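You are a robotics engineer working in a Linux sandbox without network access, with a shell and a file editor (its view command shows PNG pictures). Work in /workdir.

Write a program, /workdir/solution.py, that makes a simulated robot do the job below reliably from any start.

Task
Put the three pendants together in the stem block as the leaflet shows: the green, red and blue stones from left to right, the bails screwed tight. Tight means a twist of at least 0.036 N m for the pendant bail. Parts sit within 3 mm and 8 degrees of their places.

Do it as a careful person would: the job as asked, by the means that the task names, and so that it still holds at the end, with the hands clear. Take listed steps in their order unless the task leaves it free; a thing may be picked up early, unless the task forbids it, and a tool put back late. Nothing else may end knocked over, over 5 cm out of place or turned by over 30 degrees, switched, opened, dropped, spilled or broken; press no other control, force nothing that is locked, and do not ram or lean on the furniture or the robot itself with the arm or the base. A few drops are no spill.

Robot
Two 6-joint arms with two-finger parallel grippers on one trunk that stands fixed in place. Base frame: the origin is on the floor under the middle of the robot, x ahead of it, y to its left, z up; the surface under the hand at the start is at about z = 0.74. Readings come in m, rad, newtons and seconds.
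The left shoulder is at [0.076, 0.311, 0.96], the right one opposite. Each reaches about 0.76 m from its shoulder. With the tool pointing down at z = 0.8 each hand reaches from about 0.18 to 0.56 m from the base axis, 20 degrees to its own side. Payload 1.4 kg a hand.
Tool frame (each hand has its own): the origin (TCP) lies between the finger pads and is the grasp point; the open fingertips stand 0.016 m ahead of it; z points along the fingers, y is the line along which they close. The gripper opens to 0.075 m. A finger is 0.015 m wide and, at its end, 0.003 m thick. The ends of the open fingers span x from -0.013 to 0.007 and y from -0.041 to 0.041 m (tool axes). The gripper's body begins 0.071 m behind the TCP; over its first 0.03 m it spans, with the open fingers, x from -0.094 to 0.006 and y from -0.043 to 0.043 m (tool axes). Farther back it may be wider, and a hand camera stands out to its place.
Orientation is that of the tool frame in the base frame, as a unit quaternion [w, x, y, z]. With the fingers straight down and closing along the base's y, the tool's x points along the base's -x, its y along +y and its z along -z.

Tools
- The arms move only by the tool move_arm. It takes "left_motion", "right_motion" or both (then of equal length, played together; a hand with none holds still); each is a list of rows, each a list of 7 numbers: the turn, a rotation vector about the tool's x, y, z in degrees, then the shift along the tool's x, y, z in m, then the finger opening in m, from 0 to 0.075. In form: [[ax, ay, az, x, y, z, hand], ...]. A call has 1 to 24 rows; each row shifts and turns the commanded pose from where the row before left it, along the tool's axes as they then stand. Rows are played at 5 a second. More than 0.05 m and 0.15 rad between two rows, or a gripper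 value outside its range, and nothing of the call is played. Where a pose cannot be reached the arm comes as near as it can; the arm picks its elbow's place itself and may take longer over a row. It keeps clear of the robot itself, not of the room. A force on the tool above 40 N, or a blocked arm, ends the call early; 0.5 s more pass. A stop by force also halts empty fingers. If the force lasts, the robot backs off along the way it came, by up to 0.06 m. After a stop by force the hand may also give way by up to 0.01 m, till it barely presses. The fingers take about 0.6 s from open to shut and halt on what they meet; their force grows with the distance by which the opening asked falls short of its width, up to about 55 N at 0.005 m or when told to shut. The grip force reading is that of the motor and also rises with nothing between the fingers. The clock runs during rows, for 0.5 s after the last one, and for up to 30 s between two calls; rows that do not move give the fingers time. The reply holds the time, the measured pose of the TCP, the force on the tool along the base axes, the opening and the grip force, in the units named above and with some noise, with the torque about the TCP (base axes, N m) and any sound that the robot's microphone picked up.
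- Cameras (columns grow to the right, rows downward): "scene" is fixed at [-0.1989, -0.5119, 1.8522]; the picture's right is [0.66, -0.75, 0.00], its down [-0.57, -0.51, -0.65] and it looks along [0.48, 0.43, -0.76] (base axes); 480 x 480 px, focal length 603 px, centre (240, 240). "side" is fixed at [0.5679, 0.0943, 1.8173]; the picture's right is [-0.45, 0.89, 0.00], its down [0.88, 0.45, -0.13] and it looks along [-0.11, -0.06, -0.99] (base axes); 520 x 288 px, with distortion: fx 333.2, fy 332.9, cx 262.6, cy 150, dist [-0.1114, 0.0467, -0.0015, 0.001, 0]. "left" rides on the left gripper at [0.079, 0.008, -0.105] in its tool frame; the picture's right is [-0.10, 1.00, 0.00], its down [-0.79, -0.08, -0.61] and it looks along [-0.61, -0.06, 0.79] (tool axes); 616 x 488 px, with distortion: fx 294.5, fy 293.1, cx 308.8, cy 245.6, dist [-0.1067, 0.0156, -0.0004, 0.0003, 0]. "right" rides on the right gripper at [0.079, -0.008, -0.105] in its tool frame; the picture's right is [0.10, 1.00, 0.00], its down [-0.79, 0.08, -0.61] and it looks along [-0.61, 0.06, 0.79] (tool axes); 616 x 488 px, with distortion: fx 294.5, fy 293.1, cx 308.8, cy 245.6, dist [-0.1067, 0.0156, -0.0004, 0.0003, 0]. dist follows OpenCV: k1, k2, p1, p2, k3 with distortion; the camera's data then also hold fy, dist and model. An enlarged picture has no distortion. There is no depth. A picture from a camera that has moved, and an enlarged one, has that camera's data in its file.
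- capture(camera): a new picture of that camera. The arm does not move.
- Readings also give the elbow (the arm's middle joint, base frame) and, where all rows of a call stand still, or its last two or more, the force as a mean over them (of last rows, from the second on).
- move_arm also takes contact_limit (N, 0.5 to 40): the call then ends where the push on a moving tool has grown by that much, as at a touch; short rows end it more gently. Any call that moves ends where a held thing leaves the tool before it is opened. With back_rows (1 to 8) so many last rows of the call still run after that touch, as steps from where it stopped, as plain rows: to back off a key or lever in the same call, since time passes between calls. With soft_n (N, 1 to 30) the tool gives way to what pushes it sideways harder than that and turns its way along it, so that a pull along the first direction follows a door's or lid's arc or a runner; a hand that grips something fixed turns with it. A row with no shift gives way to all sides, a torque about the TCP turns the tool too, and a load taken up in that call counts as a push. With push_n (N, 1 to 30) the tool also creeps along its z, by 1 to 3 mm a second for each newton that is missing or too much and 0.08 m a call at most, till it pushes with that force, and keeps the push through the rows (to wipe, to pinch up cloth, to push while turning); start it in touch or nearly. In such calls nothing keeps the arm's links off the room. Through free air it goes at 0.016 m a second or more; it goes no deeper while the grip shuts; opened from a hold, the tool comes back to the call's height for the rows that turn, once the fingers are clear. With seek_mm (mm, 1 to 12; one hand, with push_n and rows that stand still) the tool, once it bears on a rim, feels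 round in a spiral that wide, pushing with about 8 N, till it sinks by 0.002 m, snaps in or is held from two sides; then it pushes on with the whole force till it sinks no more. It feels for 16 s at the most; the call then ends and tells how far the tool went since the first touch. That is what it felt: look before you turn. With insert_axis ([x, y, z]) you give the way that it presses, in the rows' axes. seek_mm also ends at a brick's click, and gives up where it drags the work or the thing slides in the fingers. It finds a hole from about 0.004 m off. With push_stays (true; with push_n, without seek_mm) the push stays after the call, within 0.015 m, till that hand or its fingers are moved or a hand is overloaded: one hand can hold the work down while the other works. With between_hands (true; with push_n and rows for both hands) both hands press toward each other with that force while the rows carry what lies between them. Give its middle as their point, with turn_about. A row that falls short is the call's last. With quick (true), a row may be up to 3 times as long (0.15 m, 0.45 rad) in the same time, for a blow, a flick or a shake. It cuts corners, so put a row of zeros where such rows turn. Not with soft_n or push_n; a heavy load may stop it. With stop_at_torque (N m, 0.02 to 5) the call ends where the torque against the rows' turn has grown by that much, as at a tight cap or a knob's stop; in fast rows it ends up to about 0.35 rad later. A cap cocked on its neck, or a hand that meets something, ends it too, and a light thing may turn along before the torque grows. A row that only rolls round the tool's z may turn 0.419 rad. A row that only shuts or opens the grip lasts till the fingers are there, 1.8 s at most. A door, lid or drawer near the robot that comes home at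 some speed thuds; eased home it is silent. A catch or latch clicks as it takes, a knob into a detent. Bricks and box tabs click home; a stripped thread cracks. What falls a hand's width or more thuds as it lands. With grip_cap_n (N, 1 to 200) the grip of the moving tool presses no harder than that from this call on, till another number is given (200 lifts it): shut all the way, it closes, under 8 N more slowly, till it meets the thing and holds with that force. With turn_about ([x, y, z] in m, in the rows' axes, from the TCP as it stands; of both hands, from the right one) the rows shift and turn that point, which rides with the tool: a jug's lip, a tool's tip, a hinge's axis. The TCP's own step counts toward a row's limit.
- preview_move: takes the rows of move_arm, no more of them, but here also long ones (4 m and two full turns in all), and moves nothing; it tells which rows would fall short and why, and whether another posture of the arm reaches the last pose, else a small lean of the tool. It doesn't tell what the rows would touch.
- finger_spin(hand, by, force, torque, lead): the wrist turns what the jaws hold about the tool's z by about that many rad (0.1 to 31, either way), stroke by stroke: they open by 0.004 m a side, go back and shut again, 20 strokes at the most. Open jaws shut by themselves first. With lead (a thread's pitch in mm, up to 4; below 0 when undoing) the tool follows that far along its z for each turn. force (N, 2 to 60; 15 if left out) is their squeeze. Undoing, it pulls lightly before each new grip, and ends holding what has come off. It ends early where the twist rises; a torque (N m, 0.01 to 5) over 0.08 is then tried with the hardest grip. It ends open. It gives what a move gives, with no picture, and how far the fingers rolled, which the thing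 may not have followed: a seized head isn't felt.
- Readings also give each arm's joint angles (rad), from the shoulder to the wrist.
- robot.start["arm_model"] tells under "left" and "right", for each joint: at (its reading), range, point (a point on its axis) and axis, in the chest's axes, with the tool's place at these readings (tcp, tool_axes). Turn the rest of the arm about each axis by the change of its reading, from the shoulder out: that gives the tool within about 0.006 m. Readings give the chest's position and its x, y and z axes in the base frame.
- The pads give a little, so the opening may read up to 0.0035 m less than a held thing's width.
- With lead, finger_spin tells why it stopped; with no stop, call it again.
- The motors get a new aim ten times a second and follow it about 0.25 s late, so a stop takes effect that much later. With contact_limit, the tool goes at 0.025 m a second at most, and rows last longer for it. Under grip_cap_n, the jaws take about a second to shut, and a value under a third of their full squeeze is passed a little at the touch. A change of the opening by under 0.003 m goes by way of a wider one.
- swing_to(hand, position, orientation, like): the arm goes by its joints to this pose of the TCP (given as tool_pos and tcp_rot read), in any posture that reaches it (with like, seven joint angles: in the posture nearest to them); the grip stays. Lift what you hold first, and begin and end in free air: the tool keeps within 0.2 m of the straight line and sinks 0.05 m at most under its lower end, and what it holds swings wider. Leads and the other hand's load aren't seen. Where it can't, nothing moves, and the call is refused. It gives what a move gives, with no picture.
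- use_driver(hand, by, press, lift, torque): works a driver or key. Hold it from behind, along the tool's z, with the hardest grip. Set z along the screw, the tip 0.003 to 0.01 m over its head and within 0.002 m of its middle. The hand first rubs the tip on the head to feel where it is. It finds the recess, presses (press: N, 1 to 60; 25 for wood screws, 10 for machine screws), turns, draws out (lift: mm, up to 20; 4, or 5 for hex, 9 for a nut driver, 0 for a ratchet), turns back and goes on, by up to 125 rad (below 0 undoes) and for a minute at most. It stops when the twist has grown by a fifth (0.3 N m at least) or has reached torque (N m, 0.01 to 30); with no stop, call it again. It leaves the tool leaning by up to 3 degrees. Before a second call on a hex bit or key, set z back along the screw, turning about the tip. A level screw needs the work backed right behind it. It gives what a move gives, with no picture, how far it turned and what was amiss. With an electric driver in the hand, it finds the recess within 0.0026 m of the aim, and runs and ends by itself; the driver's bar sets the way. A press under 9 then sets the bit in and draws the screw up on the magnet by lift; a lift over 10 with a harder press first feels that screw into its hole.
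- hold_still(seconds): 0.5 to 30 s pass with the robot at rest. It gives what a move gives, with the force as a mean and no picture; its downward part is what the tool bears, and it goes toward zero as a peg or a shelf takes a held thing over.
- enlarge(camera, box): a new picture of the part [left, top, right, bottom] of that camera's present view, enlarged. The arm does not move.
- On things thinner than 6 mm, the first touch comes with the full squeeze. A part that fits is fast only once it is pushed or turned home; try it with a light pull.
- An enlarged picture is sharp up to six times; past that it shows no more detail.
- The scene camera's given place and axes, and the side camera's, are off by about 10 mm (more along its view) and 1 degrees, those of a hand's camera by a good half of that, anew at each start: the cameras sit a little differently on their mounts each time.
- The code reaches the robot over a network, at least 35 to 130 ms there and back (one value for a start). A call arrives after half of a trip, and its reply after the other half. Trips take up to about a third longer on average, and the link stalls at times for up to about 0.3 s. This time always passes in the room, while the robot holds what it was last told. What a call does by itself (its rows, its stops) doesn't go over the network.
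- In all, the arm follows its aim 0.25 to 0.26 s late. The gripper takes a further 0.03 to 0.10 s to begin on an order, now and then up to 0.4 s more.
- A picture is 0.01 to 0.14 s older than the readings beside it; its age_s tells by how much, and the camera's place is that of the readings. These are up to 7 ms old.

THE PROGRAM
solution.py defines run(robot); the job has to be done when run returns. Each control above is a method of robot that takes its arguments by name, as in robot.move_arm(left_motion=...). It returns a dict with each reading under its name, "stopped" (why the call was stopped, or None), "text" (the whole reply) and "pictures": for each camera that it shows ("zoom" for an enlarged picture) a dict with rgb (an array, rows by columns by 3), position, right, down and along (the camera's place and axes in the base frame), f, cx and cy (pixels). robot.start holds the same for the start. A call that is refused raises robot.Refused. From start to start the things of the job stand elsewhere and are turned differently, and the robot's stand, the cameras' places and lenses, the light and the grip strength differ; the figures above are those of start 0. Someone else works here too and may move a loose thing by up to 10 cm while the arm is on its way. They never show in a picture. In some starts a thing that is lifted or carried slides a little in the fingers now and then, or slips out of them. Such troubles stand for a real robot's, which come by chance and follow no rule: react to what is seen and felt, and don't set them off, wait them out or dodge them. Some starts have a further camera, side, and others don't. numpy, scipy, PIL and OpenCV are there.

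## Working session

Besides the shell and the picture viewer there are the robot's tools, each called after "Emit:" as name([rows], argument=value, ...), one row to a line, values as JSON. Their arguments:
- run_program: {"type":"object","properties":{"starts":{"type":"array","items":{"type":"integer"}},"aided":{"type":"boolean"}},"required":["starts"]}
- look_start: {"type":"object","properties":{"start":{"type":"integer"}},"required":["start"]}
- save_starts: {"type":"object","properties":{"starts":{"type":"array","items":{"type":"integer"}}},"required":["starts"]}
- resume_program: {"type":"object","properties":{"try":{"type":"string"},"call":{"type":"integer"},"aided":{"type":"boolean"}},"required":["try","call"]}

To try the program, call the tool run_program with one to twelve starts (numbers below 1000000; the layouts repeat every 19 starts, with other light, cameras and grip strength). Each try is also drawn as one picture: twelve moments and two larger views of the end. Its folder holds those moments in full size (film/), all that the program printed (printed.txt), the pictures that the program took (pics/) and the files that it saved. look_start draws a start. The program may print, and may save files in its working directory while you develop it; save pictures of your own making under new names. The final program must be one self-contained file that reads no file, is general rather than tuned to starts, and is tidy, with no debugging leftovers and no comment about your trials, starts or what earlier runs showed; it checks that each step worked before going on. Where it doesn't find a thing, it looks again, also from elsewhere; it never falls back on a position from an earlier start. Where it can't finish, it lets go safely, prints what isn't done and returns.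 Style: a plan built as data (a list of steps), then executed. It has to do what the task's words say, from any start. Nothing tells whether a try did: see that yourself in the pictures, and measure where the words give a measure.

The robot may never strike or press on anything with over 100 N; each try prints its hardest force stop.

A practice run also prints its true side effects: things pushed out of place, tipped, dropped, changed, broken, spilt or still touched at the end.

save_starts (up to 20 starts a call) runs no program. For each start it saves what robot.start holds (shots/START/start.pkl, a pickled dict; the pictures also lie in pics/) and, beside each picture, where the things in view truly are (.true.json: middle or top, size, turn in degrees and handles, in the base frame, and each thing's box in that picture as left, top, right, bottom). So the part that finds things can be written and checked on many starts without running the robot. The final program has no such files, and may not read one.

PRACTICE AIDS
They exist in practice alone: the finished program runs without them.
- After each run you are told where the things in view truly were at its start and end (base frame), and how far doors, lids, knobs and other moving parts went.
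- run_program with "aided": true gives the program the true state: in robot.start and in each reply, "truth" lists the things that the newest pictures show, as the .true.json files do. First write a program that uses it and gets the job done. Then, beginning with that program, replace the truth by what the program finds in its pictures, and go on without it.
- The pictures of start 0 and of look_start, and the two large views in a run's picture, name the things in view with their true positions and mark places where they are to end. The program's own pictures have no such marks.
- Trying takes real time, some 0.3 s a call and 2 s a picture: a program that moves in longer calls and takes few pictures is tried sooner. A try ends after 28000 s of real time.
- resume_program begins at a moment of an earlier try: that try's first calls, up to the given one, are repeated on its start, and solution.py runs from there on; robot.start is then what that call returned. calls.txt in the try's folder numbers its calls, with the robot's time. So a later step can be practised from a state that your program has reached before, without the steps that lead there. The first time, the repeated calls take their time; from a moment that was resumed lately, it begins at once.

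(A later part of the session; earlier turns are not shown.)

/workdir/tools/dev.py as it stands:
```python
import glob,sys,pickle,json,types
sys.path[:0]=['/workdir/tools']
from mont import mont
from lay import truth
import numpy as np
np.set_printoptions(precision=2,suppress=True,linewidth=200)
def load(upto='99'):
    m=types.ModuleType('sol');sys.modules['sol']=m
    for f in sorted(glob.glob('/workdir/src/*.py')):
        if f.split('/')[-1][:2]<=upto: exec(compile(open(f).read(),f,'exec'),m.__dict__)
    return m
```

```bash
cd /workdir && cat src/70_plan.py src/90_run.py
```

```text
# ---------------------------------------------------------------- choosing grasps and ways

HOVER = 40 * MM
BENCH = level_pose(.305, 0, TABLE, -90 * DEG)
NEAR_EDGE, LEAFLET_FOOT = .175, .665
SPOTS = [(.32, y) for y in (.27, .21, .33, .39)]
TILTS = range(-35, 50, 5)
DETOUR = 15  # the cost of setting a part down on its way


@dataclass
class Grasp:
    arm: Arm
    tool: np.ndarray  # the tool's pose, from the place that it pinches
    opening: float


def pinching(place, axes):
    """The tool pose that has a place between its fingertips."""
    return pose(place - axes @ (PINCH - 4 * MM * axes[2, 0] * X), axes)


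def strain(arm, tool):
    """How awkward a pose is for an arm; infinite if it cannot come down on it."""
    joints = arm.joints_for(tool, .06)
    if joints is None or joints[2] < -1.05 or arm.joints_for(raised(tool, HOVER), .02) is None:
        return np.inf
    tilt = np.arccos(-tool[2, 2].clip(-1, 1))
    return (tilt / .45) ** 2 + (joints[4] / .7) ** 2 + (joints[5] / 1.4) ** 2 + 5 * max(0, -.65 - joints[2])


def crowding(clearance, arm, tool, opening):
    """How cramped the hand is at a pose; infinite if it touches something."""
    free = clearance(carry(raised(tool, 4 * MM), hand_points(arm.side, opening)))
    sight = np.linspace(PINCH, camera_mount(arm.side)[:3, 3], 40)[6:]
    return np.inf if free < -1 * MM else max(0, 4.5 - free / MM) ** 2 + 2 * (clearance(carry(tool, sight)) < 0)


def headings_for(kind, frame):
    """The directions along which the fingers may lie on a part, each with a cost."""
    axis = frame[:3, 2]
    if kind in (STEM, BAIL) and abs(axis[2]) < .7:
        return [(np.arctan2(axis[1], axis[0]) + (flip + skew) * DEG, abs(skew) / 3) for flip in (0, 180) for skew in (0, -12, 12, -24, 24)]
    return [(yaw_of(frame) + turn * DEG, 0) for turn in range(0, 360, 90 if kind is STEM else 15)]


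def right_way_up(kind, held):
    """A part's pose in the hand; a stone is taken to have its top towards the wrist."""
    return held @ pose(axes=DOWN) if kind is STONE and held[2, 2] > 0 else held


def best_grasp(scene, arms, name, kind, ending):
    """The cheapest grasp of a part, given the cost of ending up with each way of holding it."""
    frame, clearance = scene.frame(name), scene.room(name)
    place = carry(frame, kind.grip * Z)
    options = []
    for arm, (heading, cost), tilt in itertools.product(arms, headings_for(kind, frame), TILTS):
        tool = pinching(place, hand_axes(heading, tilt * DEG))
        cost += strain(arm, tool)
        options += [(cost + 2 * abs(shift), arm, tool @ pose(shift * MM * X)) for shift in (0, 2.5, -2)]
    least, best = np.inf, None
    for cost, arm, tool in sorted(options, key=lambda option: option[0]):
        if cost >= least:
            break
        cost += ending(arm, inverse(tool) @ frame)
        for spare, extra in ((14, 0), (9, 1), (6, 3)):
            opening = kind.width + spare * MM
            if cost + extra < least and (total := cost + extra + crowding(clearance, arm, tool, opening)) < least:
                least, best = total, Grasp(arm, pose(-place) @ tool, opening)
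    return best


def seating(scene, name, kind, seat, slant):
    """An ending with the part on its seat, for a hand that holds it at no more than some slant."""
    clearance = scene.room(name)

    def ending(arm, held):
        held = right_way_up(kind, held)
        if held[2, 2] > -np.cos(slant * DEG) or abs(held[1, 2]) > .2:
            return np.inf, None
        tools = [seat @ level_pose(0, 0, kind.let_go, turn * DEG) @ inverse(held) for turn in range(0, 360, 90 if kind is STEM else 15)]
        costs = [strain(arm, tool) for tool in tools]
        costs = [cost + (crowding(clearance, arm, raised(tool, 4 * MM), kind.width + 6 * MM) if cost < np.inf else 0)
                 for cost, tool in zip(costs, tools)]
        oblique = 1 - (held[:3, 2] @ unit(camera_mount(arm.side)[:3, 3] - PINCH)) ** 2
        return min(costs) + 10 * oblique, tools[np.argmin(costs)]
    return ending


def staging(scene, name, kind):
    """An ending with the part on a free spot near the arm: upright, or else lying so that the next grasp can right it."""
    clearance = scene.room(name)

    @functools.cache
    def choices(arm):
        spots = [np.array([x, SIDES[arm.side] * y, TABLE + 6 * MM]) for x, y in SPOTS]
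        spot = max(spots, key=lambda spot: min(.07, *(norm(scene.points(other) - spot).min() for other in scene.shapes if other != name)))
        tools = np.array([pinching(spot, hand_axes(bearing(arm.side, spot) + turn * DEG, tilt * DEG))
                          for turn in range(-90, 91, 15) for tilt in TILTS])
        return tools, np.array([strain(arm, tool) + crowding(clearance, arm, tool, kind.width + 14 * MM) for tool in tools])

    def ending(arm, held):
        tools, costs = choices(arm)
        axes = tools[:, :3, :3] @ right_way_up(kind, held)[:3, 2]
        tilts = np.arccos((np.abs(axes) if kind is STONE else axes)[:, 2].clip(-1, 1)) / DEG
        askew = np.abs(axes @ rot(bearing(arm.side, tools[0, :3, 3]) * Z)[:, 1:]).sum(1)
        costs = costs + np.where(tilts < kind.steady, 15 * tilts / kind.steady, 50 + 40 * askew)
        tool = tools[costs.argmin()]
        return costs.min(), raised(tool, TABLE - carry(tool @ held, np.concatenate(kind.shape.solids))[:, 2].min())
    return ending


def block_gaps(places, yaw, points):
    """How far the block stays from the nearest of some points, for each of its places."""
    offsets = (points[:, :2] - places[..., None, :2]) @ rot(yaw * Z)[:2, :2]
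    return (np.abs(offsets) - BLOCK.solids[0].max(0)[:2]).max(-1).min(-1, initial=np.inf)


def drag_route(scene):
    """The block's poses on its cheapest way to the bench, round the boards and, if it can be, round the loose parts."""
    start = scene.frame("block")
    shifts = np.meshgrid(np.arange(-28, 10), np.arange(-20, 21), indexing="ij")
    places, yaws = start[:2, 3] + .012 * np.stack(shifts, -1), yaw_of(start) + np.arange(0, 360, 7.5) * DEG
    fixed = np.concatenate([carry(scene.frame(f"{side} board"), edge_points(box(220, 200, 0, 0)[::2], .015)) for side in SIDES]
                           + [np.linspace((x, -.4, 0), (x, .4, 0), 60) for x in (NEAR_EDGE, LEAFLET_FOOT)])
    loose = np.concatenate([scene.points(name)[::20] for name in scene.shapes if name not in scene.slabs()])
    to_fixed, to_loose = (np.stack([block_gaps(places, yaw, points) for yaw in yaws], -1) for points in (fixed, loose))
    toll = 1 + 40 * np.clip(1 - to_fixed / .022, 0, None) ** 3 + 8 * np.clip(1.5 - to_loose / .02, 0, 1)
    astray = np.clip(np.abs(places - BENCH[:2, 3]) - (.022, .025), 0, None).sum(-1)[..., None] / .012
    askew = np.clip(np.abs(wrapped(yaws - yaw_of(BENCH))) / DEG - 8, 0, None) / 7.5
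    moves = np.array([move for move in itertools.product((-1, 0, 1), repeat=3) if any(move)])
    toll[[0, -1]] = toll[:, [0, -1]] = np.inf
    cost, onward = 200 * (astray + askew) + 2 * toll, np.full(toll.shape, -1)
    for _, (number, move) in itertools.product(range(40), enumerate(moves)):
        through = np.roll(cost, -move, (0, 1, 2)) + norm(move) * toll
        onward[through < cost], cost = number, np.minimum(cost, through)
    route = [(28, 20, 0)]
    while onward[route[-1]] >= 0:
        route.append(tuple((route[-1] + moves[onward[route[-1]]]) % toll.shape))
    return [level_pose(*places[i, j], TABLE, yaws[k]) for i, j, k in route]


def block_grasp(scene, arms, route):
    """The arm and the tool's pose on the block that take it farthest along a route, and how far."""
    clearance = scene.room("block")
    best = -np.inf, None
    for arm, along, flip, tilt in itertools.product(arms, range(-90, 91, 30), (0, np.pi), (0, 15, 30)):
        hold = pinching(np.array([along, 0, 9]) * MM, hand_axes(flip, tilt * DEG))
        costs = []
        for frame in route:
            cost = strain(arm, frame @ hold)
            if cost == np.inf or crowding(clearance, arm, frame @ hold, 56 * MM if costs else 70 * MM) == np.inf:
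                break
            costs.append(cost)
        merit = len(costs) - np.mean(costs) - abs(along) / 25 if len(costs) > 1 else -np.inf
        if merit > best[0]:
            best = merit, (arm, hold, len(costs))
    if best[1] is None:
        raise Trouble("no hand can get hold of the block")
    return best[1]


# ---------------------------------------------------------------- the plan

def three(name, kind, home=None):
    return [Part(f"{place} {name}", kind, slot, home=home) for slot, place in enumerate(("left", "middle", "right"))]


PARTS = [*three("stem", STEM, ("left board", 65, 34)),
         *three("lower dome", LOWER_DOME, ("left board", 0, 25.6)),
         *[Part(f"{colour} stone", STONE, slot, colour) for slot, colour in enumerate(("green", "red", "blue"))],
         *three("upper dome", UPPER_DOME, ("right board", 40.5, 27)),
         *three("bail", BAIL)]

PLAN = [("look round", Job.survey),
        ("find the parts", Job.take_stock, PARTS),
        ("bring the block near", Job.bring_block),
        *[(f"fit the {part.name}", Job.mount, part) for part in PARTS],
        *[(f"tighten the {part.name}", Job.screw, part) for part in PARTS if part.kind is BAIL],
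        ("take the hands away", Job.rest)]


def attempt(job, step, arguments):
    """Do a step, taking stock anew after each trouble; gives the last trouble if it never works."""
    for again in range(4):
        try:
            if again:
                job.recover()
            return step(job, *arguments)
        except (Trouble, job.robot.Refused) as error:
            trouble = error
    return trouble


def run(robot):
    job = Job(robot)
    for number, (_, step, *arguments) in enumerate(PLAN):
        trouble = attempt(job, step, arguments)
        if trouble:
            with contextlib.suppress(Trouble, robot.Refused):
                job.rest()
            print(f"Stopped, since {trouble}. Not done: " + "; ".join(title for title, *_ in PLAN[number:]))
            return
```

```bash
cd /workdir && cat src/80_job.py
```

```text
# ---------------------------------------------------------------- the steps of the job

@dataclass(frozen=True)
class Part:
    name: str
    kind: Kind
    slot: int             # which socket it belongs to
    label: str = "metal"  # its colour
    home: tuple = None    # the board on which it is laid out, and its row and height there in mm


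# Places to look at, for the left arm: x, y, distance, and the hand's tilt, lean and roll.
LOOKOUTS = [(.53, .28, .32, 25, 0, 0), (.53, .27, .2, 10, 25, 70), (.44, .25, .12, 0, 0, 0), (.53, .27, .2, 30, -25, -70),
            (.64, .3, .25, 35, 0, 0), (.6, .04, .25, 40, 0, 0), (.48, .02, .3, 30, 0, 0), (.46, .05, .18, 20, -20, 60),
            (.44, .06, .17, 20, 15, -60), (.34, .05, .24, 12, 0, 0)]


IN_HAND, AT_REST = spread((2.5, .3, 2.5), (1.5, 7, 1.5)), spread((2, 2, .5), (1, 1, 3))
SEATED = spread((.3, .3, .25), (.3, .3, 2.5))
TRIES = np.array([(0, 0), (0, 0), (1, 0), (-1, 0), (0, 1), (0, -1), (2, 0), (-2, 0)]) * MM


def lookout(side, x, y, distance, tilt, lean, roll):
    sign = SIDES[side]
    place = np.array([x, sign * y, TABLE + .01])
    axes = hand_axes(bearing(side, place), tilt * DEG, sign * lean * DEG, sign * roll * DEG)
    return pose(place - distance * axes[:, 2], axes)


def vantage(arm, place, height, lean=0, roll=0):
    """A pose from which a hand looks at a place."""
    for tilt in range(15, 55, 5):
        axes = hand_axes(bearing(arm.side, place), tilt * DEG, lean * DEG, roll * DEG)
        tool = pose(place + axes[:, 2] * (TABLE + height - place[2]) / axes[2, 2], axes)
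        if arm.joints_for(tool, .05) is not None:
            break
    return tool


class Job:
    def __init__(self, robot):
        self.robot, self.scene = robot, Scene()
        self.arms = [Arm(robot, self.scene, side) for side in SIDES]
        self.views, self.mounted, self.held = [], [], None

    def use(self, arm):
        """Get the other arm out of the way."""
        for other in self.arms:
            if other is not arm:
                other.park()
        return arm

    def arm_for(self, place):
        return self.use(max(self.arms, key=lambda arm: SIDES[arm.side] * place[1] - .08 * arm.parked))

    def observe(self, arm, name, *landmarks, margin=.025):
        """Look at a thing and what is round it; gives the names of those that are there."""
        scene = self.scene
        view = arm.look(np.concatenate([scene.points(thing) for thing in (name, *landmarks) if thing == name or thing not in SLABS]), margin)
        plays = {name: IN_HAND if scene.parents[name] == arm.tool else AT_REST}
        return {thing for thing in dict.fromkeys((name, *landmarks, *scene.slabs())) if scene.see(view, thing, plays.get(thing))}

    def lose(self, part, where):
        self.scene.forget(part.name)
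        raise Trouble(f"the {part.name} is not {where}")

    # ---- finding things

    def survey(self):
        """Find the boards and the block, and learn the arms' errors from seeing them from many sides."""
        scene, fingers, self.views = self.scene, [], []
        for arm in self.arms:
            arm.park()
        for arm in self.arms:
            self.use(arm).swing(pose((.26, .3 * SIDES[arm.side], .84), hand_axes(0, -20 * DEG)))
            fingers.append(arm.look(carry(arm.frame(), box(10, 90, -25, 16)), .015))
            if not scene.see_fingers(fingers[-1]):
                raise Trouble(f"the {arm.side} camera does not show the fingers")
            for aim in LOOKOUTS:
                arm.swing(lookout(arm.side, *aim))
                self.views.append(arm.look())
        for side in SIDES:
            own = [view for view in self.views if view.side == side]
            scene.find_slab(own[:1], f"{side} board")
            for view in own:
                scene.see(view, f"{side} board")
        scene.doubt_arms()
        for view in fingers:
            scene.see_fingers(view)
        self.find_slabs()
        if sum(scene.plate_vote(view) for view in self.views) < 0:
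            scene.values["block"] = scene.values["block"] @ level_pose(0, 0, 0, np.pi)

    def find_slabs(self):
        merits = dict.fromkeys(SLABS, 0)
        for name in SLABS:
            self.scene.find_slab(self.views, name)
        for view in self.views:
            for name in sorted(SLABS, key=lambda name: name != f"{view.side} board"):
                merits[name] += self.scene.see(view, name)
        if min(merits.values()) < 3:
            raise Trouble(f"the {min(merits, key=merits.get)} is not to be seen")

    def take_stock(self, parts):
        for part in parts:
            if part.home:
                board, row, height = part.home
                frame = level_pose(SLOTS[part.slot] * MM, row * MM, height * MM)
                self.scene.add(part.name, part.kind.shape, frame, spread((.8, .8, .3), 1.5), board)
        self.find([part for part in parts if part.name not in self.scene.shapes])

    def sweep(self):
        for arm in self.arms:
            for aim in LOOKOUTS:
                self.use(arm).travel(lookout(arm.side, *aim))
                yield arm.look()

    def find(self, parts):
        """Find loose parts in the latest views, and else in new ones from all round."""
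        missing, tried = list(parts), []
        for view in itertools.chain(self.views, self.sweep()):
            for label, place, area in self.scene.blobs(view):
                alike = [part for part in missing if part.label == label and part.kind.area[0] < area / MM ** 2 < part.kind.area[1]]
                if alike and all(norm(place - other) > .015 for other in tried) and (label != "metal" or place[0] < LEAFLET_FOOT):
                    if self.identify(alike[0], place):
                        missing.remove(alike[0])
                    else:
                        tried.append(place)
            if not missing:
                return
        raise Trouble("not found: " + ", ".join(part.name for part in missing))

    def identify(self, part, place):
        """Look closely at a place from two sides, and enter the part in the scene if it lies there."""
        scene, arm, views = self.scene, self.arm_for(place), []
        first = 1 if arm.reading.joints[5] > 0 else -1
        for sign in (first, -first):
            arm.travel(vantage(arm, place, .105, 10 * sign, 55 * sign))
            views.append(arm.look(place[None], .05))
            for name in scene.slabs():
                scene.see(views[-1], name)
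        for order in (views, views[::-1]):
            spots = [spot for label, spot, area in scene.blobs(order[0]) if label == part.label and area > part.kind.area[0] * MM ** 2]
            for spot in sorted(spots, key=lambda spot: norm(spot - place))[:1]:
                if scene.discover(order, part.name, part.kind, scene.resting_poses(order[0], part.kind, spot)):
                    return True
        return False

    # ---- the block

    def bring_block(self):
        """Slide the block to where both hands can work over it, with its plate towards the robot."""
        scene = self.scene
        for _ in range(8):
            route = drag_route(scene)
            if len(route) < 3 or (np.abs(gap(BENCH, route[0])) < spread((25, 35, 10), 15)).all():
                return
            arm, hold, count = block_grasp(scene, self.arms, route)
            self.use(arm).opening = 70 * MM
            arm.travel(raised(route[0] @ hold, HOVER))
            for height in (.02, 0):
                if "block" not in self.observe(arm, "block", margin=0):
                    raise Trouble("the block is not where it was")
                arm.glide(raised(scene.frame("block") @ hold, height))
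            arm.grip(0)
            scene.hang("block", arm.tool, spread(1, .5))
            try:
                for frame in route[1:count] + 2 * [route[count - 1]]:
                    if abs(arm.reading.opening - 53 * MM) > 6 * MM:
                        raise Trouble("the block is not in the fingers")
                    aim = arm.joints_near(frame @ inverse(scene.values["block"]))
                    arm.play([aim + np.clip(.8 * arm.reading.lead, -.08, .08)], pace=.012, rest=0)
            finally:
                here = scene.frame("block")
                scene.hang("block", None, spread((8, 8, 0), (0, 0, 6)), level_pose(*here[:2, 3], TABLE, yaw_of(here)))
            arm.grip(70 * MM)
            arm.glide(raised(arm.frame(), .09), pace=.02)
            if "block" not in self.observe(arm, "block"):
                raise Trouble("the block is not where it was let go")
        raise Trouble("the block does not get to its place")

    # ---- the parts

    def seat(self, part):
        """Where a part belongs, as things stand."""
        if part.kind is STEM:
            return self.scene.frame("block") @ level_pose(SLOTS[part.slot] * MM, 0, STEM.seat)
        return self.scene.frame(self.stack(part)[0]) @ level_pose(0, 0, part.kind.seat - STEM.seat)

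    def stack(self, part):
        return [other.name for other in self.mounted if other.slot == part.slot and other != part]

    def landmark(self, part):
        """What shows best where a part's pin or socket is."""
        return ["block", *(other.name for other in self.mounted if other.slot == part.slot and other != part and other.kind is not STONE)][-1]

    def pick(self, part):
        """Take a part so that it can be seated, or failing that, so that it can be set down more handily."""
        scene, name, kind = self.scene, part.name, part.kind
        seated, staged = seating(scene, name, kind, self.seat(part), 41), staging(scene, name, kind)
        grasp = best_grasp(scene, self.arms, name, kind, lambda *hold: min(seated(*hold)[0], DETOUR + staged(*hold)[0]))
        if grasp is None:
            raise Trouble(f"no hand can take the {name}")
        arm = self.use(grasp.arm)

        def goal(height):
            return pose(carry(scene.frame(name), kind.grip * Z) + height * Z) @ grasp.tool

        def check():
            if name not in self.observe(arm, name):
                self.lose(part, "where it was")
        arm.opening = grasp.opening
        arm.travel(goal(HOVER))
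        check()
        arm.glide(goal(.014))
        check()
        for _ in range(3):
            arm.approach(goal(0), tolerance=1.1 * MM)
            arm.hold()
            check()
            if norm(arm.miss(goal(0))) < 1.8 * MM:
                break
        arm.grip(0, kind.squeeze)
        held = right_way_up(kind, inverse(arm.frame()) @ scene.frame(name))
        if kind is STEM:
            face = max((*held[:3, :2].T, *-held[:3, :2].T), key=lambda normal: normal[1])
            held = nudged(held, np.r_[0, 0, 0, np.cross(face, Y)])
        held[1, 3] -= carry(held, kind.grip * Z)[1]
        scene.put(name, held, spread((.7, .4, .5), (2, 2, 1)), arm.tool)
        self.held = arm, part
        arm.glide(raised(arm.frame(), HOVER))
        self.check_held()

    def check_held(self, *landmarks):
        """Look at the part in the hand; tells whether the landmarks are there too."""
        arm, part = self.held
        if not -4 * MM < arm.reading.opening - part.kind.width < 2.5 * MM:
            self.held = None
            self.lose(part, "in the fingers")
        return self.observe(arm, part.name, *landmarks) >= set(landmarks)

    def release(self, parent, deviations, frame=None):
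        (arm, part), self.held = self.held, None
        self.scene.hang(part.name, parent, deviations, frame)
        arm.grip(part.kind.width + 12 * MM)
        arm.glide(raised(arm.frame(), HOVER))

    def set_down(self):
        """Put the part in the hand on a free spot of the table; gives the spot."""
        scene, (arm, part) = self.scene, self.held
        ending = staging(scene, part.name, part.kind)
        arm.travel(raised(ending(arm, scene.values[part.name])[1], HOVER))
        self.check_held()
        goal = ending(arm, scene.values[part.name])[1]
        arm.glide(raised(goal, .02), raised(goal, .008))
        arm.sink(1.5 * MM - arm.miss(goal)[2])
        self.release(None, AT_REST)
        scene.forget(part.name)
        return scene.frame(part.name)[:3, 3]

    def insert(self, end):
        """Bring the part in the hand down on its pin or into its socket."""
        scene, (arm, part) = self.scene, self.held
        kind, landmark = part.kind, self.landmark(part)
        entry = (BLOCK_TOP if kind is STEM else PIN_TIP) - kind.seat - kind.mouth

        def goal(height, aside=(0, 0)):
            seat, held = self.seat(part), scene.values[part.name]
            yaw = yaw_of(inverse(seat) @ end @ held)
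            yaw -= wrapped(yaw, np.pi / 2) * (kind is STEM)
            tool = seat @ level_pose(0, 0, entry + height, yaw) @ inverse(held)
            return pose(aside[0] * np.cross(tool[:3, 1], Z) + aside[1] * tool[:3, 1]) @ tool, carry(held, kind.mouth * Z)
        arm.travel(goal(.035)[0])
        if not self.check_held(landmark):
            raise Trouble(f"the {landmark} is not where it was")
        for aside in TRIES:
            arm.glide(goal(.012)[0])
            self.check_held(landmark)
            arm.approach(*goal(.003, aside), tolerance=.7 * MM)
            self.check_held(landmark)
            if norm(arm.miss(*goal(.003, aside))[:2]) > .8 * MM:
                arm.approach(*goal(.003, aside), tolerance=.7 * MM)
            arm.sink(-arm.miss(*goal(kind.let_go - entry))[2])
            if self.has_taken(landmark) if kind is BAIL else self.has_sunk((entry + kind.let_go) / 2):
                return
            arm.glide(raised(arm.frame(), max(.003, arm.miss(*goal(.006))[2])))
        raise Trouble(f"the {part.name} does not go in")

    def has_sunk(self, height):
        """Whether the part in the hand is less than some height above its seat."""
        self.check_held()
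        part = self.held[1]
        return (inverse(self.seat(part)) @ self.scene.frame(part.name))[2, 3] < height

    def has_taken(self, dome):
        """Whether the bail in the hand has taken on its thread: the dome under it then follows a light pull."""
        scene, (arm, part) = self.scene, self.held
        low = arm.frame()
        aside = low[:3, 1] * np.copysign(2 * MM, low[:3, 1] @ gap(scene.frame(part.name), self.seat(part))[:3])
        for lift in (.005, .007, .009):
            if arm.miss(low)[2] > -.004:
                arm.glide(pose(aside + lift * Z) @ low)
        with scene.supposing():
            scene.loosen(dome, spread((3, 3, 5), 2))
            taken = dome in self.observe(arm, part.name, dome)
            taken &= norm((scene.relative(dome, part.name)[0][:3, 3] + BAIL_OVER_DOME * Z) * (1, 1, .6)) < 2.4 * MM
        if taken:
            arm.glide(low)
        return taken

    def mount(self, part):
        """Put a part in its place, setting it down on the way as often as it takes to get a handy grip."""
        scene, name, kind = self.scene, part.name, part.kind
        for _ in range(6):
            if name not in scene.shapes:
                self.find([part])
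            self.pick(part)
            arm = self.held[0]
            cost, end = seating(scene, name, kind, self.seat(part), 48)(arm, scene.values[name])
            if cost < 2 * DETOUR:
                break
            self.identify(part, self.set_down())
        else:
            raise Trouble(f"the {name} cannot be stood up")
        self.insert(end)
        seat = self.seat(part)
        seat = seat @ level_pose(0, 0, 0, yaw_of(inverse(seat) @ scene.frame(name)))
        self.release((*self.stack(part), "block")[0], SEATED, seat)
        seen = name in self.observe(arm, name, self.landmark(part))
        if not seen or norm(scene.frame(name)[:3, 3] - self.seat(part)[:3, 3]) > 3 * MM:
            self.lose(part, "in its place")
        self.mounted.append(part)

    def screw(self, part):
        """Turn a bail stroke by stroke, till it stays behind while the fingers slip round it."""
        scene, name, dome = self.scene, part.name, self.landmark(part)
        arm = self.arm_for(self.seat(part)[:3, 3])

        def stroke():
            place = carry(self.seat(part), (BAIL.grip + 1.5 * MM) * Z)
            return [pinching(place, hand_axes(bearing(arm.side, place) + turn * DEG)) for turn in np.linspace(70, -70, 11)]

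        def loop_angle():
            view = arm.look(np.r_[scene.points(name), scene.points(dome)], .015)
            scene.see(view, "block")
            scene.see(view, dome, AT_REST)
            seeds = [(level_pose(0, 0, BAIL.seat - UPPER_DOME.seat + 1.5 * MM, yaw * DEG), spread((1, 1, 2), (2, 2, 12)), dome)
                     for yaw in range(0, 180, 30)]
            if not scene.discover([view], name, BAIL, seeds):
                raise Trouble(f"the {name} is not on its stem")
            return yaw_of(scene.frame(name))
        arm.opening = 30 * MM
        arm.travel(raised(stroke()[0], HOVER))
        loop_angle()
        arm.glide(stroke()[0])
        angle, slips = loop_angle(), 0
        for _ in range(32):
            arm.grip(0, BAIL.squeeze)
            arm.glide(*stroke()[1:], quick=True)
            gripped = abs(arm.reading.opening - BAIL.width) < 2 * MM
            arm.grip(30 * MM)
            arm.glide(*stroke()[-2::-1], quick=True)
            before, angle = angle, loop_angle()
            slips = slips + 1 if gripped and abs(wrapped(angle - before, np.pi)) < 20 * DEG else 0
            if slips == 2:
                return
        raise Trouble(f"the {name} does not get tight")

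    # ---- after trouble, and at the end

    def rest(self):
        """Empty the hands safely and take them away."""
        if self.held:
            self.set_down()
        for arm in self.arms:
            if not arm.parked:
                arm.grip(min(OPEN, max(arm.opening, arm.reading.opening + 12 * MM)))
                arm.park()

    def recover(self):
        self.rest()
        self.views = list(self.sweep())
        self.find_slabs()
```

```bash
cd /workdir && cat tools/wrap.py tools/build.py tools/lg tools/ed.py; cat tools/replay.py
```

```text
# ======== development wrapper
import pickle, traceback, sys
np.set_printoptions(precision=1, suppress=True, linewidth=220)
TXT, REPLIES, HOOK = [], [], {}
def log(*a): TXT.append(f"{len(REPLIES)+OFFSET:4d} " + " ".join(str(x) for x in a))
def mm(v): return (np.asarray(v) * 1e3).round(1)
class Recorder:
    def __init__(s, robot): s._r = robot; s.start = robot.start; s.Refused = robot.Refused
    def __getattr__(s, n):
        def call(**k):
            try: r = getattr(s._r, n)(**k)
            except s.Refused as e: log("REFUSED", n, e); raise
            q = dict(r); q["pictures"] = {c: {a: b for a, b in p.items() if a != "rgb"} for c, p in r.get("pictures", {}).items()}
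            REPLIES.append((n, k, q))
            t = r.get("text", "")
            if r.get("t", 0) > CAP: log("TROUBLE time cap"); raise SystemExit
            if n not in ("move_arm", "enlarge", "swing_to") or r.get("stopped") or "sound" in t.lower():
                log("!!", n, r.get("stopped"), " | ".join(l for l in t.split("\n") if not l.startswith(("left_", "right_", "chest"))))
            return r
        return call
def patch(cls, name, after=None, before=None):
    f = getattr(cls, name)
    def g(*a, **k):
        if before: before(*a, **k)
        r = f(*a, **k)
        if after: after(r, *a, **k)
        return r
    setattr(cls, name, g)
def tiltof(T): return round(np.arccos(np.clip(T[2, 2], -1, 1)) / DEG, 1)
_match = Scene.match
def match(s, view, name):
    exp = s.expect(name, s.camera(view))[0]; f = _match(s, view, name)
    if sys._getframe(2).f_code.co_name == "enter" and sys._getframe(3).f_code.co_name == "merit": return f
    if f is not None and sys._getframe(1).f_code.co_name == "see":
        R = s.frame(s.camera(view))[:3, :3]; g = gap(f.frame, exp)
        log(f"    fit {name}: sup {f.support:.2f} sur {f.surprise:.1f} d", mm(R @ g[:3]), (R @ g[3:] / DEG).round(1), "" if f.merit >= .5 else "REJ")
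        if "fit" in HOOK: HOOK["fit"](s, view, name, exp, f)
    elif f is None and name not in s.slabs() and sys._getframe(1).f_code.co_name == "see": log(f"    fit {name}: none")
    return f
Scene.match = match
def _glide(r, s, *goals, **k):
    goal = goals[-1]; focus = sys._getframe(2).f_locals.get("focus", PINCH)
    log(f"  glide {s.side[0]} miss", mm(s.miss(goal, focus)), (gap(goal, s.frame())[3:] / DEG).round(1), "z", mm(carry(s.frame(), focus)[2] - TABLE), "lead", mm(s.reading.lead).round().astype(int), "F", REPLIES[-1][2].get(s.side + "_force"), "Tz", REPLIES[-1][2].get(s.side + "_torque")[2], "w", mm(s.reading.opening))
patch(Arm, "glide", _glide)
def _play(r, s, *a, **k):
    f = sys._getframe(2)
    if f.f_code.co_name == "sink": log("  sink", mm(f.f_locals["drop"]), "went", -mm(s.miss(f.f_locals["start"])), "F", REPLIES[-1][2].get(s.side + "_force"))
patch(Arm, "play", _play)
def _held(r, s, *others):
    f = sys._getframe(2)
    if f.f_code.co_name != "insert": f = f.f_back
    arm = s.held[0]
    if f.f_code.co_name == "insert": log("   mouth off", -mm(arm.miss(*f.f_locals["goal"](0))), (gap(f.f_locals["goal"](0)[0], arm.frame())[3:] / DEG).round(1))
patch(Job, "check_held", _held)
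patch(Job, "recover", None, lambda s: log("RECOVER"))
patch(Job, "set_down", None, lambda s: log("SETDOWN"))
patch(Arm, "travel", lambda r, s, goal, **k: log(f"  travel {s.side[0]}", mm(goal[:3, 3]), "tilt", round(180 - tiltof(goal)), "miss", mm(s.miss(goal)), "w", mm(s.reading.opening)))
patch(Arm, "grip", lambda r, s, *a, **k: log(f"  grip {s.side[0]}", a, "->", mm(s.reading.opening), REPLIES[-1][2].get(s.side + "_grip_force")))
def _put(r, s, name, v, dev, parent=None):
    if isinstance(name, str) and isinstance(parent, tuple): log(f"   = {name} before", mm(v[:3, 3]), "axis", (np.arcsin(v[:2, 2]) / DEG).round(1), "yaw", round(yaw_of(v) / DEG, 1))
patch(Belief, "put", _put)
def _obs(r, s, arm, *names, **k):
    for n in names[:1]:
        if n in s.scene.shapes:
            v = s.scene.values[n]; log(f"   = {n} in {s.scene.parents[n]}", mm(v[:3, 3]), "axis", (np.arcsin(v[:2, 2]) / DEG).round(1), "yaw", round(yaw_of(v) / DEG, 1))
    if sys._getframe(2).f_code.co_name == "has_taken": log("   PULL gap", mm(s.scene.relative(*names[::-1])[0][:3, 3]), r)
patch(Job, "observe", _obs)
patch(Job, "identify", lambda r, s, part, place: log("identify", part.name, mm(place), r, *((mm(s.scene.frame(part.name)[:3, 3]), tiltof(s.scene.frame(part.name))) if r else ())))
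patch(Scene, "discover", lambda r, s, views, n, *a: log("   = discover", n, r, *((mm(s.values[n][:3, 3]), "tilt", tiltof(s.frame(n)), "yaw", round(yaw_of(s.frame(n)) / DEG)) if r else ())))
_init = Trouble.__init__
def tinit(s, *a): log("TROUBLE", *a); _init(s, *a)
Trouble.__init__ = tinit
class Saver(pickle.Pickler):
    def persistent_id(s, o):
        if isinstance(o, Recorder): return ("robot",)
        if isinstance(o, View): return ("view",)
        if isinstance(o, Part): return ("part", o.name)
        if isinstance(o, type) and globals().get(o.__name__) is o: return ("class", o.__name__)
        if isinstance(o, Shape): return ("shape", [k for k, v in SHAPES.items() if v is o][0])
SHAPES = dict(BOARDS, block=BLOCK, **{p.name: p.kind.shape for p in PARTS})
def load_state(path, robot):
    class Loader(pickle.Unpickler):
        def persistent_load(s, i):
            return robot if i[0] == "robot" else None if i[0] == "view" else globals()[i[1]] if i[0] == "class" else SHAPES[i[1]] if i[0] == "shape" else [p for p in PARTS if p.name == i[1]][0]
    return Loader(open(path, "rb")).load()
_run, OFFSET = run, 0
def run(robot):
    global OFFSET, Job
    rec = Recorder(robot); first = 0
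    if RESUME:
        OFFSET, first, start, job = load_state(RESUME, rec); rec.start = start
        J = Job; Job = lambda robot: job
    def wrapped_step(k, title, step):
        def f(job, *a):
            global Job
            if RESUME: Job = J
            log("STEP", k, title, "t", next((r[2]["t"] for r in REPLIES[::-1] if "t" in r[2]), 0))
            start = dict(rec.start, pictures={c: dict(p, rgb=np.zeros((*p["rgb"].shape[:2], 0))) for c, p in rec.start["pictures"].items()})
            if "fit" not in HOOK: Saver(open(f"state{k:02d}.pkl", "wb")).dump((len(REPLIES) + OFFSET, k, start, job))
            return step(job, *a)
        return f
    PLAN[:] = [(t, wrapped_step(k, t, f), *a) for k, (t, f, *a) in enumerate(PLAN) if k >= first and (STEPS is None or k in STEPS)]
    t0 = time.process_time()
    try: _run(rec)
    except SystemExit: pass
    except Exception: log(traceback.format_exc()); print(traceback.format_exc()[-600:])
    finally:
        log("END cpu", round(time.process_time() - t0))
        if "fit" not in HOOK:
            open("log.txt", "w").write("\n".join(TXT) + "\n"); pickle.dump((robot.start, REPLIES), open("log.pkl", "wb"))
            for l in [l for l in TXT if "TROUBLE" in l][:6]: print(l[:110])
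import glob,sys
a=dict(x.split('=',1) for x in sys.argv[1:] if '=' in x)
s=''.join(open(f).read() for f in sorted(glob.glob('/workdir/src/*.py')))
if 'final' not in sys.argv:
    s+=f"\n\nRESUME = {a.get('resume')!r}\nSTEPS = {a.get('steps')}\nCAP = {a.get('cap',3200)}\n"+open('/workdir/tools/wrap.py').read()
    if 'extra' in a: s+=open(a['extra']).read()
compile(s,'solution.py','exec');open('/workdir/solution.py','w').write(s);print(len(s.split('\n')),'lines')
#!/bin/bash
# lg RUN from to [grep -v pattern]
awk -v a=$2 -v b=$3 '$1+0>=a && $1+0<=b' /workdir/runs/$1/log.txt | grep -Ev "${4:-board:}" | sed -E 's/ lead \[[^]]*\]//; s/ +/ /g; s/\[ /[/g; s/ \]/]/g' | cut -c1-${W:-130}
def ed(f,*pairs):
    import glob
    p=f if f.startswith('/') else glob.glob(f'/workdir/src/{f}*.py')[0];s=open(p).read()
    for a,b in zip(pairs[::2],pairs[1::2]):
        if isinstance(a,tuple):
            i=s.index(a[0]);j=s.index(a[1],i+1) if a[1] else len(s);s=s[:i]+b+s[j:]
        else:
            assert s.count(a)==1,(s.count(a),a);s=s.replace(a,b)
    open(p,'w').write(s)
"""replay.py RUN calls... [cur] [w=..] [k=..] [cols=..] [crop=name]: overlays of the fits at these calls"""
import sys,os;sys.path.insert(0,'/workdir/tools')
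from dev import *
import cv2
from PIL import Image
class Stop(BaseException): pass
def replay(run,upto=10**9,cur=False,hook=None,pre=None):
    d=f'/workdir/runs/{run}';start,R=pickle.load(open(d+'/log.pkl','rb'))
    src=open(d+'/solution.py').read()
    if cur:
        k=src.index('\nRESUME = ');k2=src.index('# ======== development')
        src=''.join(open(f).read() for f in sorted(glob.glob('/workdir/src/*.py')))+src[k:k2]+open('/workdir/tools/wrap.py').read()+src[src.index('print(l[:110])')+15:]
    m=types.ModuleType('sol');sys.modules['sol']=m;exec(compile(src,'sol','exec'),m.__dict__)
    if cur=='flex':
        if not os.path.exists(d+'/cmds.pkl'):
            C={}
            def rec(m0): m0.patch(m0.Arm,'note',lambda r,s,*a:C.__setitem__(len(m0.REPLIES),(s.side,s.command.copy())))
            replay(run,pre=rec);pickle.dump(C,open(d+'/cmds.pkl','wb'));sys.modules['sol']=m
        C=pickle.load(open(d+'/cmds.pkl','rb'));ARMS={};_note=m.Arm.note
        def note(s,reply,command=None):
            ARMS[s.side]=s;ks=[k for k in C if 0<k<=rb.n and C[k][0]==s.side]
            _note(s,reply,C[max(ks)][1] if ks else command)
        m.Arm.note=note
    m.time=types.SimpleNamespace(sleep=lambda s:None,process_time=m.time.process_time)
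    class Robot:
        class Refused(Exception): pass
        n=0
        def __getattr__(s,name):
            def call(**k):
                if s.n>=len(R) or s.n+m.OFFSET>=upto: raise Stop
                if cur=='flex':
                    while name=='enlarge' and s.n<len(R) and R[s.n][0]!='enlarge':
                        s.n+=1
                        if s.n in C: ARMS[C[s.n][0]].note(R[s.n-1][2])
                    if s.n>=len(R): raise Stop
                    m.OFFSET=0
                    if name!='enlarge' and R[s.n][0]=='enlarge':
                        del m.REPLIES[s.n-1:];return [x[2] for x in R[:s.n] if x[0]!='enlarge'][-1]
                    m.REPLIES[:]=R[:s.n];name_=R[s.n][0]
                else: name_=name
                n,_,r=R[s.n];s.n+=1
                if n!=name_: print('diverged at',s.n+m.OFFSET);raise Stop
                r=dict(r);r['pictures']={c:dict(p,rgb=np.array(Image.open(pic(s.n,c)).convert('RGB'))) for c,p in r['pictures'].items()}
                return r
            return call
    def pic(n,c):
        return files[n]
    ns=[k+1 for k,x in enumerate(R) if x[0]=='enlarge']
    files=m.FILES=dict(zip(ns,sorted(glob.glob(d+'/pics/*_zoom.png'),key=lambda f:int(f.split('/')[-1].split('_')[0]))[-len(ns):]))
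    rb=Robot();rb.start=start;m.HOOK['fit']=(lambda *a:hook(m,rb.n+m.OFFSET,*a)) if hook else (lambda *a:None)
    if pre: pre(m)
    try: m.run(rb)
    except Stop: pass
    return m
def draw(v,items,k=2):
    im=cv2.resize(np.clip(255*(v.rgb/255)**.7,0,255).astype(np.uint8),None,fx=k,fy=k,interpolation=cv2.INTER_CUBIC)
    for pts,col in items:
        for u in v.project(pts): cv2.circle(im,tuple(np.round(((u+.5)*k-.5)*16).astype(int).tolist()),14,col,-1,cv2.LINE_AA,4)
    return im
if __name__=='__main__':
    o=dict(x.split('=') for x in sys.argv if '=' in x);calls=[int(x) for x in sys.argv[2:] if x.isdigit()];V={}
    def hook(m,n,sc,view,name,exp,f):
        if n in calls:
            h=sc.hider(view,sc.shapes,name);ok=f.merit>=.5
            V.setdefault(n,(view,[]))[1].append((view.outline(sc.shapes[name],f.frame,h,120)[0],(0,255,0) if ok else (255,0,0)))
    m=replay(sys.argv[1],max(calls),'flex' if 'flex' in sys.argv else 'cur' in sys.argv,hook)
    ims=[]
    for n in calls:
        if n in V: im=draw(*V[n],int(o.get('k',2)))
        else: im=np.array(Image.open(m.FILES[n-m.OFFSET]).convert('RGB').resize((1232,976)))
        c=float(o.get('crop',1));H,W=im.shape[:2];im=im[int(H*(1-c)/2):int(H*(1+c)/2),int(W*(1-c)/2):int(W*(1+c)/2)].copy()
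        cv2.putText(im,str(n),(5,25),0,.8,(255,255,0),2);ims.append(im)
    mont(ims,'/workdir/tmp/m.png',int(o.get('cols',3)),int(o.get('w',600)))
    if 'log' in sys.argv: print('\n'.join(m.TXT[-int(o.get('n',40)):]))
```

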